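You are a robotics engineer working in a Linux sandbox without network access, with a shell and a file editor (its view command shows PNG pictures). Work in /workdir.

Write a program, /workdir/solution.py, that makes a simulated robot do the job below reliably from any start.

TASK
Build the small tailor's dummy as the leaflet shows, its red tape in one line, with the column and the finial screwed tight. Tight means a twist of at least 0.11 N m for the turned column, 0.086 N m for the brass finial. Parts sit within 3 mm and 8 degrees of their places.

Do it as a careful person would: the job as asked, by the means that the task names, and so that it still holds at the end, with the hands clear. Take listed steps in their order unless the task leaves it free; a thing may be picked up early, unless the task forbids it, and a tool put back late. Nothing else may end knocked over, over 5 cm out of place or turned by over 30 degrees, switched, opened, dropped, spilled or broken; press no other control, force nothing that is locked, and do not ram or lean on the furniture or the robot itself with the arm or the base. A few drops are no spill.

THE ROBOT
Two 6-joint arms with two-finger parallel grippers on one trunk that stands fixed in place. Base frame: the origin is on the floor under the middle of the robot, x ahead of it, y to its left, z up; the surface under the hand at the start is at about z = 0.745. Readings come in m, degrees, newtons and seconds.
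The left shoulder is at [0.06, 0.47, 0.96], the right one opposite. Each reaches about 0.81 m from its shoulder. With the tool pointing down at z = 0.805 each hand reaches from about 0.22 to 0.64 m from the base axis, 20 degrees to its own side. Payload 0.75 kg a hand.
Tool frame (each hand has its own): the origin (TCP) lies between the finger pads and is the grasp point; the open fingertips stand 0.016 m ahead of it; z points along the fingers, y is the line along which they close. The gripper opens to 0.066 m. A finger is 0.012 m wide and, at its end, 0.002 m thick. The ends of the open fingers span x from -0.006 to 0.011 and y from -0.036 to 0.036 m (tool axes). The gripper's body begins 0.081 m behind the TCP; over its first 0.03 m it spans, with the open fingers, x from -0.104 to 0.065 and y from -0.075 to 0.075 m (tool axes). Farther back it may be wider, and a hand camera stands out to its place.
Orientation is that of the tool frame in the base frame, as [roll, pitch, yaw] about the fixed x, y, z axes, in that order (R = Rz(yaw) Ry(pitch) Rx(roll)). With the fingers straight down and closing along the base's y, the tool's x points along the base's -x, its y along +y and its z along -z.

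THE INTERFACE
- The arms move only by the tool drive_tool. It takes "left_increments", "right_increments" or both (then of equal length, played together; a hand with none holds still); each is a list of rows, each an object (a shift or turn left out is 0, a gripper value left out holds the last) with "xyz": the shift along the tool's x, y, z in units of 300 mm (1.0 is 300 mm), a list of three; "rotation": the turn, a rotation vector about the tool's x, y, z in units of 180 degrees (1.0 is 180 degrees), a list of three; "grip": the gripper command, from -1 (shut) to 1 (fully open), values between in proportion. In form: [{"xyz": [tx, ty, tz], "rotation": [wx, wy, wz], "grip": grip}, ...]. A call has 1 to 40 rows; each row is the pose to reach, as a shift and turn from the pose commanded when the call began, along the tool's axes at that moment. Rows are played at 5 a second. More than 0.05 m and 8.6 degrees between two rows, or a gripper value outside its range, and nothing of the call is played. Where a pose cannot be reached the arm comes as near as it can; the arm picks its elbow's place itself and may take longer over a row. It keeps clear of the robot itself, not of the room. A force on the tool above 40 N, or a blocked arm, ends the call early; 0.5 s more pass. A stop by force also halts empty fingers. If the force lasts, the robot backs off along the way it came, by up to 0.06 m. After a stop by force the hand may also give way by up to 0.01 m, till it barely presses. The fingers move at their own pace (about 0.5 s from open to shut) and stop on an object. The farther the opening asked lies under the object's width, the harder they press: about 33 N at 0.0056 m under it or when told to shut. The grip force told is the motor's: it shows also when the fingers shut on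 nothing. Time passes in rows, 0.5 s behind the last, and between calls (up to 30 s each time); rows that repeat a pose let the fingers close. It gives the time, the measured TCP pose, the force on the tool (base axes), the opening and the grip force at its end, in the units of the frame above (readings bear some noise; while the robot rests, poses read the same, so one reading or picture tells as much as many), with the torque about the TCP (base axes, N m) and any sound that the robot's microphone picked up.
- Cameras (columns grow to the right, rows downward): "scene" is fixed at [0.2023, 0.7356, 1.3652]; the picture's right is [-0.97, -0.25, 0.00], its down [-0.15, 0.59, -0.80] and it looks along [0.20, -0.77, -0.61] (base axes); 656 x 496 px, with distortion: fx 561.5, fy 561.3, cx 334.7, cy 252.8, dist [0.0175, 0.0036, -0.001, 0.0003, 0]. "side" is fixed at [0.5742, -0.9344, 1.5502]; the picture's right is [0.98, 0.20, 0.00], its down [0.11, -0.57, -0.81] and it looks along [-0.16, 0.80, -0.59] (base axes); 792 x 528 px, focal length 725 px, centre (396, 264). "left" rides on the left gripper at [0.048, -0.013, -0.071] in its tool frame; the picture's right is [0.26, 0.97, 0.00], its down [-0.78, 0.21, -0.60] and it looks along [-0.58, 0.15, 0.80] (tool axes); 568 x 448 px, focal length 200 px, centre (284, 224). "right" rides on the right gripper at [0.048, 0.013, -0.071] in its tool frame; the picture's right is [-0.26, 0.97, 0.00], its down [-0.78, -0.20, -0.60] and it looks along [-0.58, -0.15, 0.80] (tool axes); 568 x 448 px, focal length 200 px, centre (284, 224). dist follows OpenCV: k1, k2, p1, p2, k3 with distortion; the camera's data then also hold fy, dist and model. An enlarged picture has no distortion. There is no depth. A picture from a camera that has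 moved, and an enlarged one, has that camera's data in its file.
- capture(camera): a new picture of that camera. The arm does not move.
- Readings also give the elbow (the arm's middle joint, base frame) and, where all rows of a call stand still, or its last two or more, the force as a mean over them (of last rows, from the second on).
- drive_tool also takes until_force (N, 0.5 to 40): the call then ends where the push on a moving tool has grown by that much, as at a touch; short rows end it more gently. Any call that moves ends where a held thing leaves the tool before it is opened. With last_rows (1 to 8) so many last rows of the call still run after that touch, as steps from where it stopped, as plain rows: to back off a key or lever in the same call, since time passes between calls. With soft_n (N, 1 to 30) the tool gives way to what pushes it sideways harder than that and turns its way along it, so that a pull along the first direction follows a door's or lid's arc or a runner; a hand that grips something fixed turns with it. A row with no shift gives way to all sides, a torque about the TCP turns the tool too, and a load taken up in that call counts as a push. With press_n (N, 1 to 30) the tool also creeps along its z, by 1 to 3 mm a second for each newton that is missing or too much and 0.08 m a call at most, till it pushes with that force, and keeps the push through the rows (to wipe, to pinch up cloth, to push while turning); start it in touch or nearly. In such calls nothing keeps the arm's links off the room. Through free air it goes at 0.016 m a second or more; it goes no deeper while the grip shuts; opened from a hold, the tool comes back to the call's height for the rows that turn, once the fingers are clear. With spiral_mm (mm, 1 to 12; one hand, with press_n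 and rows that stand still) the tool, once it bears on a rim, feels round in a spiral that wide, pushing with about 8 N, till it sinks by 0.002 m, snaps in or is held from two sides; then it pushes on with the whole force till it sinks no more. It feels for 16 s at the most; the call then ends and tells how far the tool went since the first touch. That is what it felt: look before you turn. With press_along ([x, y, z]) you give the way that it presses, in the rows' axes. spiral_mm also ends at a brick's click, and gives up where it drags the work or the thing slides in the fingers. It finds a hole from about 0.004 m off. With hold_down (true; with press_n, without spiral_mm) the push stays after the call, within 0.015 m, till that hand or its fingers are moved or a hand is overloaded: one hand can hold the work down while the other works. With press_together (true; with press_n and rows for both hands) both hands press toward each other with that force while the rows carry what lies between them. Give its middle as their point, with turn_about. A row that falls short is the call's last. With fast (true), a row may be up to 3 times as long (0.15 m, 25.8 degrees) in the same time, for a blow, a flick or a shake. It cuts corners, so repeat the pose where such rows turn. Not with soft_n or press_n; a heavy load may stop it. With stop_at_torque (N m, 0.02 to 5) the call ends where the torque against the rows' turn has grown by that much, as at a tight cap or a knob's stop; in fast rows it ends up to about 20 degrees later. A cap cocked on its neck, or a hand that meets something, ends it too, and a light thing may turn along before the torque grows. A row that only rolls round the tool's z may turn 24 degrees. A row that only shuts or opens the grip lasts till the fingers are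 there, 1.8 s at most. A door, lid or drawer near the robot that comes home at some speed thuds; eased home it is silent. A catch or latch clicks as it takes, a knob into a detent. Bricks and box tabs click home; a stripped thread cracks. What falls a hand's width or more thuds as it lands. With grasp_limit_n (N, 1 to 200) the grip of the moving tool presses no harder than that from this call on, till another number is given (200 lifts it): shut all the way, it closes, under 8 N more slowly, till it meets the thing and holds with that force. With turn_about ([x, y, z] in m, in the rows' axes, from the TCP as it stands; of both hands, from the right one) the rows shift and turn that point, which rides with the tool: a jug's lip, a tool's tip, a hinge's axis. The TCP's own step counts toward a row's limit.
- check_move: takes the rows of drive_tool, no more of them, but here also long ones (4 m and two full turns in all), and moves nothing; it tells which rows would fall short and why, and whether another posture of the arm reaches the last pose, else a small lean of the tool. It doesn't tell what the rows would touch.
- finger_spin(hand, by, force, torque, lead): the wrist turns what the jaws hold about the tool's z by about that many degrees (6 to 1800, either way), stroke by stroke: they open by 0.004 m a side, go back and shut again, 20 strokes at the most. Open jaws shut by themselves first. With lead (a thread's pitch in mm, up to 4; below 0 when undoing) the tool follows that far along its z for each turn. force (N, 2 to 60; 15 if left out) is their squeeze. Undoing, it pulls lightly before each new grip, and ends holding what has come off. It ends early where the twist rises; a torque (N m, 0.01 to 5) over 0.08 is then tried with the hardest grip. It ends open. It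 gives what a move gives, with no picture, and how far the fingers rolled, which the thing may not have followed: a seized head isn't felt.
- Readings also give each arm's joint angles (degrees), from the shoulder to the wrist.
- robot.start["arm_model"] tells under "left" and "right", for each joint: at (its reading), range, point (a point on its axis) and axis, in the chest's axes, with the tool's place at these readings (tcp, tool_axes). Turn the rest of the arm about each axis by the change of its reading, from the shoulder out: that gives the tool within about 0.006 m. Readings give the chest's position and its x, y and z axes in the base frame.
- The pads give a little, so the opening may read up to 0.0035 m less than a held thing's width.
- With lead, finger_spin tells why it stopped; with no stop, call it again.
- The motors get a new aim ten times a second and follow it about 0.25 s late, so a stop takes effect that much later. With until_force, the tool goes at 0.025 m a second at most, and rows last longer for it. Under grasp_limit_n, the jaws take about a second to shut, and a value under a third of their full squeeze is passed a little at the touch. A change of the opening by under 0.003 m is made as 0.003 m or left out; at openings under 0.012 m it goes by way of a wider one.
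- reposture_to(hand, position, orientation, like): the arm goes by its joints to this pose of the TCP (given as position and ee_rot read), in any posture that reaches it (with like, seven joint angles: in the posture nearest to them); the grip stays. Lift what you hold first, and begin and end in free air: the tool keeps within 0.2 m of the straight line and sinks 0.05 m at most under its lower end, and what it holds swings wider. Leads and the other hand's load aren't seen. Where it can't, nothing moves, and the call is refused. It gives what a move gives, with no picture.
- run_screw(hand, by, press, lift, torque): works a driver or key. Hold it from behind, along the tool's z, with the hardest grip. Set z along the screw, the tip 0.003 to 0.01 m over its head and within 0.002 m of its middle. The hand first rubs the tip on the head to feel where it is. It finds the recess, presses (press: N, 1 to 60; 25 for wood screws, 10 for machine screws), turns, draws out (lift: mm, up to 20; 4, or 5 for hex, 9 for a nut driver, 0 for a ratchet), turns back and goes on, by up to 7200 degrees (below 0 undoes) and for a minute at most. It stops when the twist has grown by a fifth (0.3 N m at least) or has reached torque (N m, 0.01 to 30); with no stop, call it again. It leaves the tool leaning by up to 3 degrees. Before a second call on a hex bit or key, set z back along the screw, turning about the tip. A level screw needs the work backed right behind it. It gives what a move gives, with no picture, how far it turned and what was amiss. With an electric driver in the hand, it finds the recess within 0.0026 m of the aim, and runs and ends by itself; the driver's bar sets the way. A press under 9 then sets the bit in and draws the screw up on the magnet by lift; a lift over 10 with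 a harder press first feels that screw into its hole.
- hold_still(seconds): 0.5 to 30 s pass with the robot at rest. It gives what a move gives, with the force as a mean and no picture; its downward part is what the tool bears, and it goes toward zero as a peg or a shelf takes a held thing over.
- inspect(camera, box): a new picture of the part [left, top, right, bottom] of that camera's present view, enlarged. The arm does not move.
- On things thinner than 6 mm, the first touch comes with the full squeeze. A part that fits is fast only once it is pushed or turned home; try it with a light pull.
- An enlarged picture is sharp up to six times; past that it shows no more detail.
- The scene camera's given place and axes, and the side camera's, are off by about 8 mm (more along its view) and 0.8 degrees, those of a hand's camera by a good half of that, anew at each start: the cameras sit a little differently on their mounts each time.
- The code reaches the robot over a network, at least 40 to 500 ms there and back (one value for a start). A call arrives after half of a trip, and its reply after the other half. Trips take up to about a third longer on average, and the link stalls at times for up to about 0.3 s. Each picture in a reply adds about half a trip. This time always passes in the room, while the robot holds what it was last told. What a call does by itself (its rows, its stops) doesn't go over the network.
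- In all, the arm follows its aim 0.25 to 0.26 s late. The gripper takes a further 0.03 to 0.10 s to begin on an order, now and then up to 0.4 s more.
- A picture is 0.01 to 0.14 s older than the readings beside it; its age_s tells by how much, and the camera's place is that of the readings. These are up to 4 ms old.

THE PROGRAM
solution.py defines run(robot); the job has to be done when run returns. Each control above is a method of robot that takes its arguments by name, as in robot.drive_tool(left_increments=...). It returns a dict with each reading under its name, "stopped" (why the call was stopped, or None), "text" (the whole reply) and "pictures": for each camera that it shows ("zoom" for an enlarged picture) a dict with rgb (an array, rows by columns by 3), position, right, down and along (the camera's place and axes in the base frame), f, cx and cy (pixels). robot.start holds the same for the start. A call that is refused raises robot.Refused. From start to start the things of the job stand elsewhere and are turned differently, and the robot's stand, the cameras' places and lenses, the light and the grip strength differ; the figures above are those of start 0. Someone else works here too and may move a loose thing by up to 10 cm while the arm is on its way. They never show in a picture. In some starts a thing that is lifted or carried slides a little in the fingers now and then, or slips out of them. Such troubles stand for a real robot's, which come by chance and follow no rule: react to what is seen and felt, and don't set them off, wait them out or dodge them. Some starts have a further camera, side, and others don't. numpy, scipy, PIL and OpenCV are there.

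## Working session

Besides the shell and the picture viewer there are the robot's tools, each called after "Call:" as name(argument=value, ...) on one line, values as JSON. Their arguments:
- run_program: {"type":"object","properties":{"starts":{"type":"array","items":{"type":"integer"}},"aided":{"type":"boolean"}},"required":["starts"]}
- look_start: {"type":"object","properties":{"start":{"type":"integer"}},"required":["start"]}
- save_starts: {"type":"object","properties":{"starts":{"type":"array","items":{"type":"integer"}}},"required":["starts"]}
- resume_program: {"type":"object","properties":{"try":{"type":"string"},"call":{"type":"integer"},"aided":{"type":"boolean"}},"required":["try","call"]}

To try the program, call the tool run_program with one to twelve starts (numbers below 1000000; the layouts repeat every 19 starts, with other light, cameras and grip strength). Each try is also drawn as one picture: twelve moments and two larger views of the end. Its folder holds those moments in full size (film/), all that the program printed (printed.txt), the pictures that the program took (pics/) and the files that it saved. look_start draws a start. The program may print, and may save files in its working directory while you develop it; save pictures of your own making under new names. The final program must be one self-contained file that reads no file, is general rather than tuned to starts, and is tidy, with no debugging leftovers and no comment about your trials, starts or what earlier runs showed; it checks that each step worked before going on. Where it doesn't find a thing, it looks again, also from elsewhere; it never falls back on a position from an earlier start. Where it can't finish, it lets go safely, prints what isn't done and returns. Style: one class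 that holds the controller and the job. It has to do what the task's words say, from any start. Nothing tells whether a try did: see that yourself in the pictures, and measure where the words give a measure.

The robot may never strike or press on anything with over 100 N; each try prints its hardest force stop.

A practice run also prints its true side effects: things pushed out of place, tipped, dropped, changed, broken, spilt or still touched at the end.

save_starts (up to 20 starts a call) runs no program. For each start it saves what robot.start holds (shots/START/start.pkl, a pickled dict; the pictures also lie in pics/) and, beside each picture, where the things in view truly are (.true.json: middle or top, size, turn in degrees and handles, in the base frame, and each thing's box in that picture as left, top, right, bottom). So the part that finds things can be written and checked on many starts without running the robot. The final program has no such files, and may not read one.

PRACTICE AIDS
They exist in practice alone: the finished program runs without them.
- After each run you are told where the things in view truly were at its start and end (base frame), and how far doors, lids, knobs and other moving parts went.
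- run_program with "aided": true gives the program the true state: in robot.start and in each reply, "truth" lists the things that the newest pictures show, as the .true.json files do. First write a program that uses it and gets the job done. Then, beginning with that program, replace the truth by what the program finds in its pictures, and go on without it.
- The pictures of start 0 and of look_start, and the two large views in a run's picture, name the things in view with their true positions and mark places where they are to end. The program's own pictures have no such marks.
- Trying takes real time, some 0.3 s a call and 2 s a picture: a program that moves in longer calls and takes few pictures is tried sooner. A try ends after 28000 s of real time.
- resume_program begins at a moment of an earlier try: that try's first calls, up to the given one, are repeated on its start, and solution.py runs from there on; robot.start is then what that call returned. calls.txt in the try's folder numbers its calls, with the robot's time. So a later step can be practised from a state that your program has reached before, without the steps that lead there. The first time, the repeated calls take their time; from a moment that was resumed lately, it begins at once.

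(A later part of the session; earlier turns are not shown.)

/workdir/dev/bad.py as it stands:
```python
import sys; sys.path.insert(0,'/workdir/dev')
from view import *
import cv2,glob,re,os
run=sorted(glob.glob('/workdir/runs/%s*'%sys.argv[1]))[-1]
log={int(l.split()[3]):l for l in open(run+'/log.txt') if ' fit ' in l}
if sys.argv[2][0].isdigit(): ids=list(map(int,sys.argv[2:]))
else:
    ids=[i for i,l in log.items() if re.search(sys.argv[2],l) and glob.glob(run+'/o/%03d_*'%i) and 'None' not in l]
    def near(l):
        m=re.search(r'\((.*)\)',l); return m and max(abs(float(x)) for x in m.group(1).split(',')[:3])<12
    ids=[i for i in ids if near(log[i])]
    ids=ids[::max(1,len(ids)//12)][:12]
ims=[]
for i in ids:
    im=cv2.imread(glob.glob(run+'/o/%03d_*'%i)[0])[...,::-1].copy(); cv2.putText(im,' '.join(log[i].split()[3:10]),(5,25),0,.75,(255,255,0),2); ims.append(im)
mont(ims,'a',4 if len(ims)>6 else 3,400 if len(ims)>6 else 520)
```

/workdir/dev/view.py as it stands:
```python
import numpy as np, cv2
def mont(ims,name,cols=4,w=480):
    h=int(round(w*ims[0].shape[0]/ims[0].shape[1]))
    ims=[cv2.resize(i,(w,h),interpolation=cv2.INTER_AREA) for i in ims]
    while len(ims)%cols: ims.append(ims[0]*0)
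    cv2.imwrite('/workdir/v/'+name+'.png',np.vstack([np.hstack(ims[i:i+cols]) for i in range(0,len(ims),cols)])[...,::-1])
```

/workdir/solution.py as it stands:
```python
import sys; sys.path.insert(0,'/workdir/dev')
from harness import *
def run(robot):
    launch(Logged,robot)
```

Call:
run_program(starts=[3], aided=true)

```text
start 3: the program ran to its end; ended at 1593 s after 1219 calls; force stops 0; side effects: none; picture: runs/029_start3/film.png
truly, at the start (base frame, m): dummy foot middle [0.306, 0.234, 0.76], turned 102.0 degrees; brass collar middle [0.51, 0.273, 0.75], turned -149.0 degrees; hip block middle [0.556, 0.145, 0.772], turned 2.0 degrees; waist block middle [0.501, 0.402, 0.77], turned 151.0 degrees; chest block middle [0.344, -0.105, 0.768], turned -87.0 degrees; shoulder block middle [0.516, 0.553, 0.771], turned -69.0 degrees; neck block middle [0.541, -0.017, 0.764], turned 177.0 degrees; neck disc middle [0.366, 0.108, 0.75], turned 4.0 degrees; turned column middle [0.473, 0.043, 0.761], turned 18.0 degrees; brass finial middle [0.414, 0.482, 0.759], turned 141.0 degrees; leaflet middle [0.732, 0.202, 0.878], turned -86.0 degrees
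truly, at the end (base frame, m): dummy foot middle [0.307, 0.237, 0.76], turned 98.0 degrees; brass collar middle [0.307, 0.237, 0.827], turned -171.0 degrees; hip block middle [0.308, 0.237, 0.86], turned -119.0 degrees; waist block middle [0.308, 0.237, 0.902], turned -120.0 degrees; chest block middle [0.305, 0.239, 0.941], turned -120.0 degrees; shoulder block middle [0.306, 0.239, 0.981], turned -120.0 degrees; neck block middle [0.308, 0.238, 1.016], turned -122.0 degrees; neck disc middle [0.308, 0.238, 1.024], turned -17.0 degrees; turned column middle [0.307, 0.237, 0.808], turned 131.0 degrees; brass finial middle [0.308, 0.238, 1.044], turned 28.0 degrees; new rubber middle [0.394, -0.74, 0.765], turned -90.0 degrees; wooden rest middle [0.394, -0.74, 0.753], turned -90.0 degrees; clamp bar middle [0.49, -0.74, 0.751], turned -87.0 degrees
[115 t107] survey foot(7.7,-2.6,-0.1,0,0.1) column(6,-3.5,-0.3,0.5,0.2) collar(8.4,-4.1,0,0,0.1) hip(7.3,-4.1,0.5,-0.4,0) waist(9.2,-3.4,-0,-0.3,0) chest(5.3,-2.8,0.5,-0.1,0)* shoulder(10.3,-4.4,0.5,-0.1,0) neck(5.9,-4.7,-0,1.1,0)* disc(6.5,-3.3,-0.3,0,0) finial(9.5,-3.7,0.5,0,0) leaflet (9,5,-1) cpu 29
The dummy is built.
[1219 t1593] end cpu 106 hip -119 wai -120 che -120 sho -120 nec -122
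```

```bash
cd /workdir; grep -v -e ' fit ' -e ' twist ' runs/029_start3/log.txt | grep -e creep -e ADD -e regrip -e 'added' | cut -c1-150 | sed 's/creep //; s/\[[0-9]* t/[/' | awk '{printf "%s%s", $0, (NR%2?"  ||  ":"\n")}'; grep twist runs/029_start3/log.txt | grep 'twist 4' | awk '{printf "%s ", $5} END {print ""}'
```

```text
[155] left 1 (1.7,-0.6,6.9) -> (0.7,0.7,1.1) [1.1, 1.4, 5.9]  ||  [201] left 1 (0.2,-0.8,8) -> (-0.2,0.1,0.8) [0.2, 1.0, 7.1]
[242] left 1 (-0,0.6,6.4) -> (-1,-0.3,0.7) [-0.7, 2.2, 3.6]  ||  [305] right 1 (-0.3,-0.8,5.1) -> (-0.2,-0.3,1.1) [-1.6, -3.2, 0.8]
[309] ADD column  ||  [372] left 1 (-0.2,-0.3,4.4) -> (-0.5,0.8,-0) [0.2, -0.1, 0.2]
[374] left 1 (-0.5,0.8,6.6) -> (0.6,-1.2,5.2) [-1.3, 1.3, 12.3]  ||  [381] left 18 (0.6,-1.2,5.2) -> (-0.3,-1,1.1) [-1.3, -0.4, -6.2]
[423] regrip column(10.6,1.1,-0.5,0,0.3) column [0.307, 0.236, 0.812] yaw -78.0 tilt 0 foot [0.307, 0.236, 0.76] yaw 98.0 tilt 0  ||  [471] regrip column(10.8,0.8,-0.1,0,0.4) column [0.307, 0.236, 0.811] yaw -5.0 tilt 0 foot [0.307, 0.236, 0.76] yaw 98.0 tilt 0
[515] regrip column(10.8,0.8,-0.1,0,0.4) column [0.307, 0.236, 0.81] yaw 67.0 tilt 0 foot [0.307, 0.236, 0.76] yaw 98.0 tilt 0  ||  [562] regrip column(10.7,0.9,-0.1,0,0.4) column [0.307, 0.236, 0.809] yaw 140.0 tilt 0 foot [0.307, 0.236, 0.76] yaw 98.0 tilt 0
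[606] regrip column(10.4,0.2,0.2,0,0.4) column [0.307, 0.237, 0.808] yaw -148.0 tilt 0 foot [0.307, 0.237, 0.76] yaw 98.0 tilt 0  ||  [641] added column(10.4,0.5,-0.8,0,0.2) column [0.307, 0.237, 0.808] yaw 131.0 tilt 0
[641] ADD collar  ||  [705] left 1 (-0.3,-0.1,3.8) -> (-0,-0.7,0.8) [-0.1, -0.1, -0.3]
[707] left 1 (-0,-0.7,8.8) -> (0.8,-0.5,1) [0.2, -1.7, 0.5]  ||  [710] left 1 (0.8,-0.5,22) -> (0.5,-0.6,2.7) [-1.0, 1.3, 4.0]
[714] added collar(10.4,1,0.4,0,0.2) collar [0.307, 0.237, 0.827] yaw -164.0 tilt 0  ||  [714] ADD hip
[772] left 1 (-0,0.2,3.6) -> (-0.7,0.4,-0.8) [0.2, 0.6, 0.7]  ||  [774] left 1 (-0.7,0.4,7.2) -> (-0.1,-0.9,0.6) [-0.5, -1.1, 0.8]
[777] left 1 (-0.1,-0.9,11.6) -> (0.5,-1.3,2.1) [-0.1, 1.8, 7.8]  ||  [780] added hip(10.5,1.3,-0.1,-0.2,0.4) hip [0.308, 0.237, 0.86] yaw -110.0 tilt 0
[780] ADD waist  ||  [846] left 1 (-0.7,-0.3,4.3) -> (-0.1,1.3,-0.6) [-0.3, 0.2, -0.1]
[848] left 1 (-0.1,1.3,7.4) -> (0.2,-0.5,0.6) [0.1, 0.8, 0.1]  ||  [849] left 1 (0.2,-0.5,6.6) -> (0.4,-0.7,2.2) [-0.3, 0.8, 9.7]
[853] added waist(10.2,1.2,0.2,-0.1,0.2) waist [0.308, 0.237, 0.902] yaw -110.0 tilt 0  ||  [853] ADD chest
[924] left 1 (-0.6,0.3,3.5) -> (-0.7,-0.3,-0.4) [0.3, 0.3, 0.2]  ||  [926] left 1 (-0.7,-0.3,7.6) -> (-0.8,-0.3,-0.7) [0.5, -0.4, -0.1]
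[927] left 1 (-0.8,-0.3,5.3) -> (0.3,-1.1,2.8) [0.7, 1.9, 7.5]  ||  [931] added chest(10.3,1.1,-0.5,-0.3,0.1) chest [0.305, 0.238, 0.941] yaw -110.0 tilt 0
[931] ADD shoulder  ||  [994] left 1 (-0.1,-0.1,3.8) -> (-0.1,-0.1,-0.1) [1.2, 0.4, 0.8]
[996] left 1 (-0.1,-0.1,7.9) -> (-0.6,0.2,-0.7) [0.0, -0.5, 0.6]  ||  [998] left 1 (-0.6,0.2,5.3) -> (-0.7,0,2.7) [0.1, 0.0, 6.6]
[1002] added shoulder(10.1,1.3,-0.4,-0.5,0.2) shoulder [0.306, 0.238, 0.981] yaw -110.0 tilt 0  ||  [1002] ADD neck
[1065] left 1 (0.3,0.2,3.6) -> (-0.3,0.2,0.3) [1.1, -1.4, 1.2]  ||  [1067] left 1 (-0.3,0.2,8.3) -> (-0,-1.4,5.1) [0.7, -0.3, 11.9]
[1074] left 18 (-0,-1.4,5.1) -> (-1.3,0.5,-0.6) [1.1, -1.0, -0.7]  ||  [1076] left 1 (-1.3,0.5,5.4) -> (0.1,-0,2.7) [1.1, -0.1, 9.7]
[1079] added neck(10.8,1.6,-0.1,-0,0) neck [0.307, 0.237, 1.016] yaw -110.0 tilt 0  ||  [1079] ADD disc
[1145] left 1 (0.4,-0.1,3.7) -> (0.8,0.6,-0.8) [0.1, -0.3, 1.6]  ||  [1147] left 1 (0.8,0.6,7.2) -> (1.6,0.1,6.6) [-0.4, 0.2, 14.2]
[1154] left 18 (1.6,0.1,6.6) -> (0.7,0.5,-0.2) [-0.5, -0.3, -1.5]  ||  [1156] left 1 (0.7,0.5,11.8) -> (-0.2,0,2.5) [0.4, -0.5, 11.5]
[1160] added disc(10.2,0.4,-0.2,0,0.1) disc [0.308, 0.238, 1.024] yaw -2.0 tilt 0  ||  [1160] ADD finial
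[1223] left 1 (-0.1,-0.1,4.2) -> (-0.1,-0.5,-1.5) [0.5, -0.1, 0.5]  ||  [1224] left 1 (-0.1,-0.5,3.7) -> (-0.4,-0.1,3.6) [2.0, -2.0, 3.5]
[1231] left 18 (-0.4,-0.1,3.6) -> (-0.3,-1.3,3.6) [-0.9, 1.8, 2.1]  ||  [1239] left 18 (-0.3,-1.3,3.6) -> (-1.1,-0.5,3.6) [-0.1, 0.4, -1.5]
[1312] regrip finial(10.6,1.3,0.4,0,0.5) finial [0.309, 0.238, 1.048] yaw -59.0 tilt 0 shoulder [0.307, 0.239, 0.981] yaw -120.0 tilt 0  ||  [1353] regrip finial(10.8,1.7,0.7,0,-0.5) finial [0.309, 0.238, 1.047] yaw -1.0 tilt 1 shoulder [0.307, 0.239, 0.981] yaw -120.0 tilt 1
[1396] regrip finial(10.4,0.7,-0.2,0,-0.4) finial [0.31, 0.239, 1.047] yaw 56.0 tilt 1 shoulder [0.307, 0.239, 0.981] yaw -120.0 tilt 1  ||  [1442] regrip finial(11.1,0.7,-0,0,0.6) finial [0.309, 0.239, 1.046] yaw 112.0 tilt 0 shoulder [0.307, 0.239, 0.981] yaw -120.0 tilt 0
[1490] regrip finial(10.4,1,0.1,0,0.4) finial [0.307, 0.239, 1.045] yaw 169.0 tilt 0 shoulder [0.305, 0.24, 0.981] yaw -120.0 tilt 0  ||  [1532] regrip finial(10.5,1,0.2,0,0.4) finial [0.307, 0.239, 1.044] yaw -134.0 tilt 0 shoulder [0.305, 0.24, 0.981] yaw -120.0 tilt 0
[1572] added finial(10.3,1.4,-1,0,0.3) finial [0.308, 0.238, 1.044] yaw 28.0 tilt 0  ||  0.048 0.078 0.077 0.077 0.114 0.137 0.156 0.210 0.185 0.306 0.054 0.052 0.120 0.139 0.176 
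```

View /workdir/runs/029_start3/film.png

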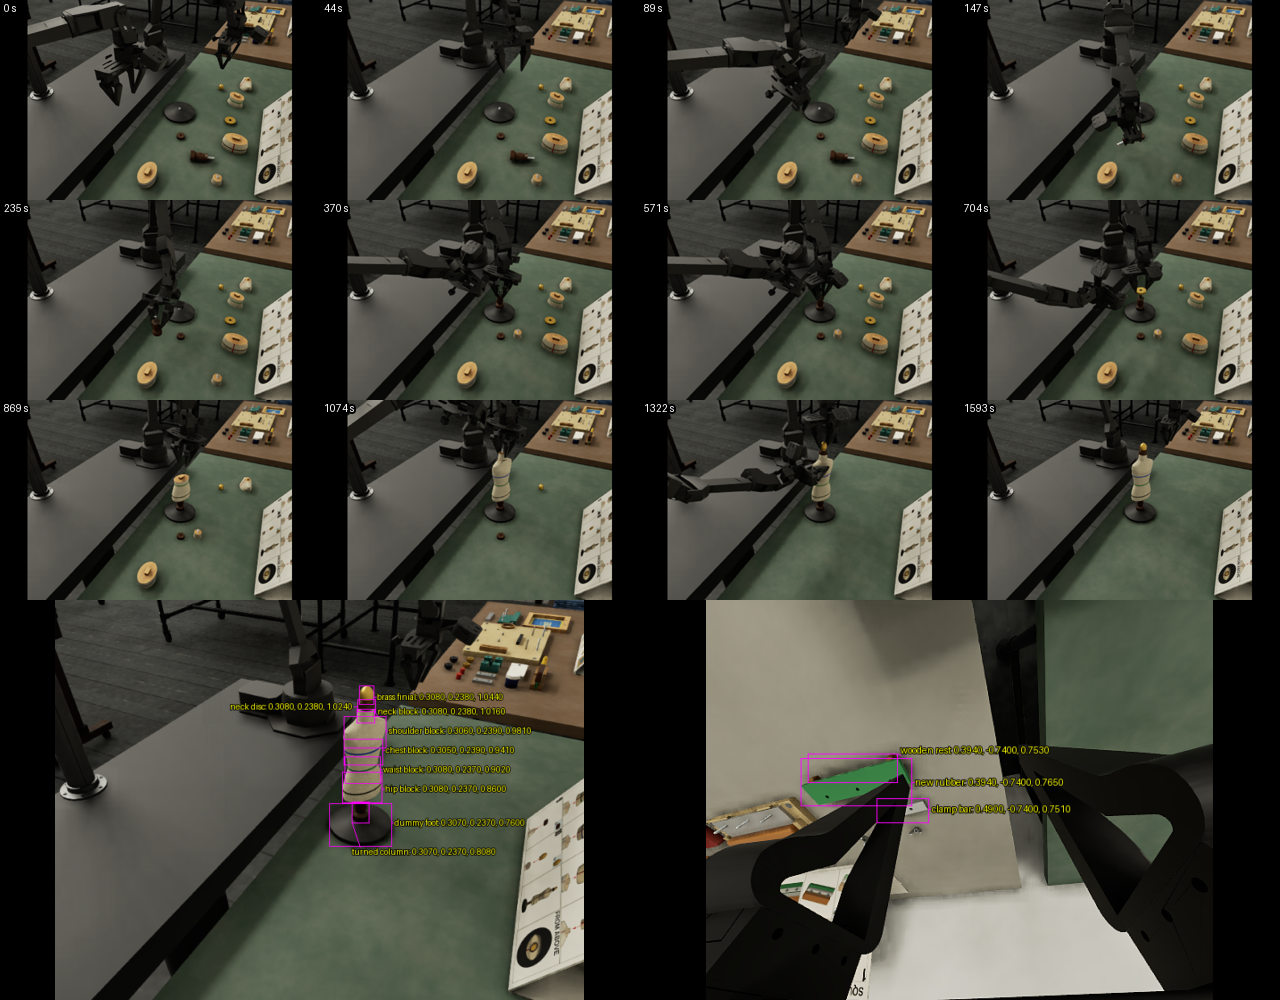

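```bash
cd /workdir; stat -c '%y %n' runs/029_start3/solution.py runs/029_start3/log.txt runs/029_start3/film.png runs/028_start0/solution.py runs/028_start0/log.txt runs/028_start0/film.png runs/028_start2/solution.py runs/028_start2/log.txt | cut -c12-19,36-; awk '{print $4}' runs/029_start3/calls.txt | sort | uniq -c; ls -l --time-style=+%T runs/029_start3/o | awk 'NR%12==2 {print $6,$7}' | tr '\n' ' '; du -sh runs; df -h /workdir | tail -1; grep ' fit ' runs/029_start3/log.txt | awk -F'[][ ]+' '{c=$6" "$7; n[c]++; if ($8=="None") z[c]++; else if ($11<0.55||$9<22||$13>30) b[c]++} END {for (k in n) if (z[k]+b[k]>1) printf "%s %d/%d/%d; ", k, n[k], z[k], b[k]; print ""}'
```

```text
15:57:58 runs/029_start3/solution.py
16:43:15 runs/029_start3/log.txt
00:00:00 runs/029_start3/film.png
15:07:18 runs/028_start0/solution.py
15:36:31 runs/028_start0/log.txt
00:00:00 runs/028_start0/film.png
15:07:18 runs/028_start2/solution.py
15:31:04 runs/028_start2/log.txt
    638 drive_tool
     45 hold_still
    475 inspect
     61 reposture_to
15:58:19 012_side_hip.jpg 15:58:24 024_scene_shoulder.jpg 15:58:51 058_side_shoulder.jpg 15:59:10 074_left_shoulder.jpg 15:59:17 086_scene_shoulder.jpg 15:59:24 098_side_shoulder.jpg 16:00:23 130_right_disc.jpg 16:05:44 217_side_column.jpg 16:11:27 251_scene_collar.jpg 16:13:23 284_side_collar.jpg 16:19:21 386_side_neck.jpg 16:22:02 427_scene_disc.jpg 16:25:18 464_side_finial.jpg 3.2G	runs
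/dev/vda        252G  4.6G   77G   6% /
left column 29/3/5; side shoulder 30/18/4; scene shoulder 47/1/35; left neck 10/4/0; side hip 7/0/3; right collar 4/0/3; scene collar 10/0/3; side disc 7/2/3; right column 10/2/1; side collar 9/1/5; side neck 15/6/3; scene disc 10/2/0; scene finial 16/1/2; side column 30/11/0; left shoulder 24/7/5; side finial 15/3/3; side chest 11/1/3; 
```

```bash
cd /workdir; python3 dev/bad.py 029 '(shoulder|collar|hip|disc|finial|neck|chest) n'; grep 'found' runs/029_start3/log.txt | cut -c1-60 | tr '\n' ';'
```

```text
[13 t10] found scene foot(23.8,-5.8,-0.1,0,0) ;[15 t10] found scene hip(21.4,-6.2,0.5,-0.8,0) ;[22 t10] found scene waist(22.2,-6,-0,-0.3,0.1) ;[24 t10] found scene column(15.4,-6.6,0.1,0.4,-0.1) lying;[26 t10] found scene chest(13.9,-4.9,0.5,-0.3,0) ;[28 t10] found scene neck(14.4,-7.1,-0,2.3,0) ;[30 t10] found scene collar(17.7,-6.6,0,0,0) ;[32 t10] found scene finial(19.7,-6.5,0.5,0,0) ;[33 t10] found scene disc(15.6,-5.2,-0.3,0,0) ;[78 t65] found left shoulder(11,-3.1,0.5,0,0) ;
```

View /workdir/v/a.png

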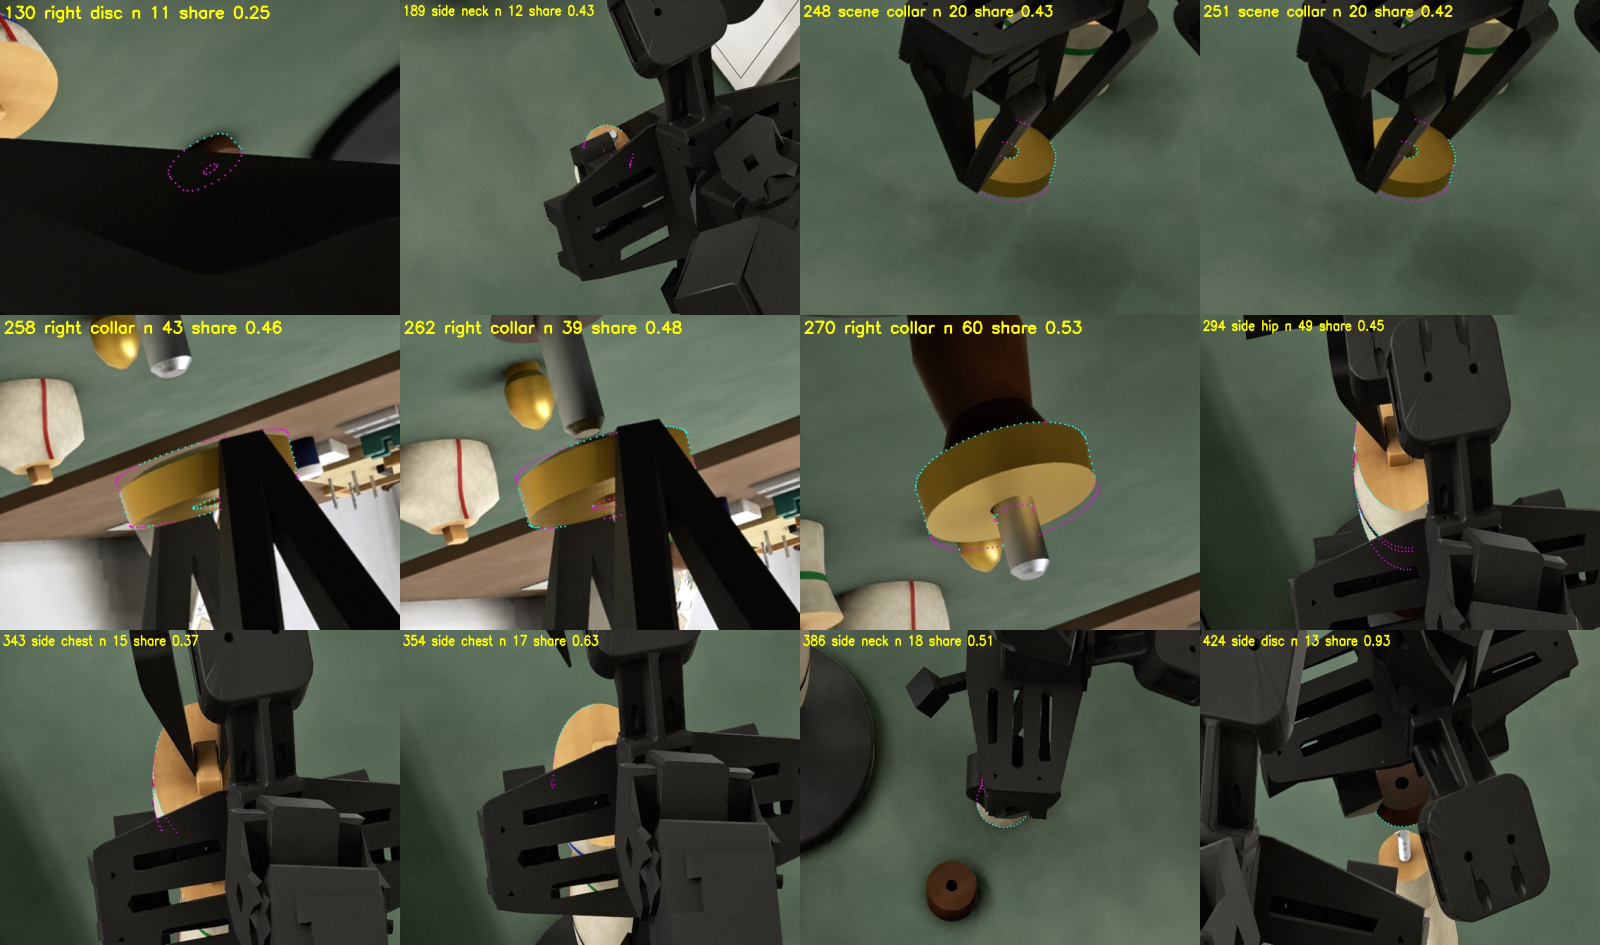

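```bash
cd /workdir; ls; ls src dev; wc -l src/*.py dev/main.py; cat build.sh; cat solution.py | head -30
```

```text
build.sh
dev
last.sh
lg.sh
mont.py
pics
runs
shots
solution.py
src
start0
v
dev:
__pycache__
bad.py
colfit.py
cols.pkl
dbg.py
devlog.py
dry.py
ed.py
exp.py
exp2.py
exp_col.py
exp_col2.py
fake.py
fingerfit.py
fric.py
harness.py
kin.py
kinfit.py
kinfit2.py
main.py
rings.pkl
shapefit.py
sol_full.py
sol_survey.py
state.pkl
view.py
vis.py

src:
a_geometry.py
b_vision.py
c_filter.py
d_motion.py
e_travel.py
e_tsearch.py
f_plan.py
g_handle.py
h_build.py
   211 src/a_geometry.py
   487 src/b_vision.py
   298 src/c_filter.py
   106 src/d_motion.py
   113 src/e_travel.py
   108 src/e_tsearch.py
   150 src/f_plan.py
   110 src/g_handle.py
   254 src/h_build.py
  1837 dev/main.py
  3674 total
#!/bin/sh
cd /workdir; cat src/[a-z]_*.py > dev/main.py; python3 -c "import sys; sys.path.insert(0,'dev'); import main"
import sys; sys.path.insert(0,'/workdir/dev')
from harness import *
def run(robot):
    launch(Logged,robot)
```

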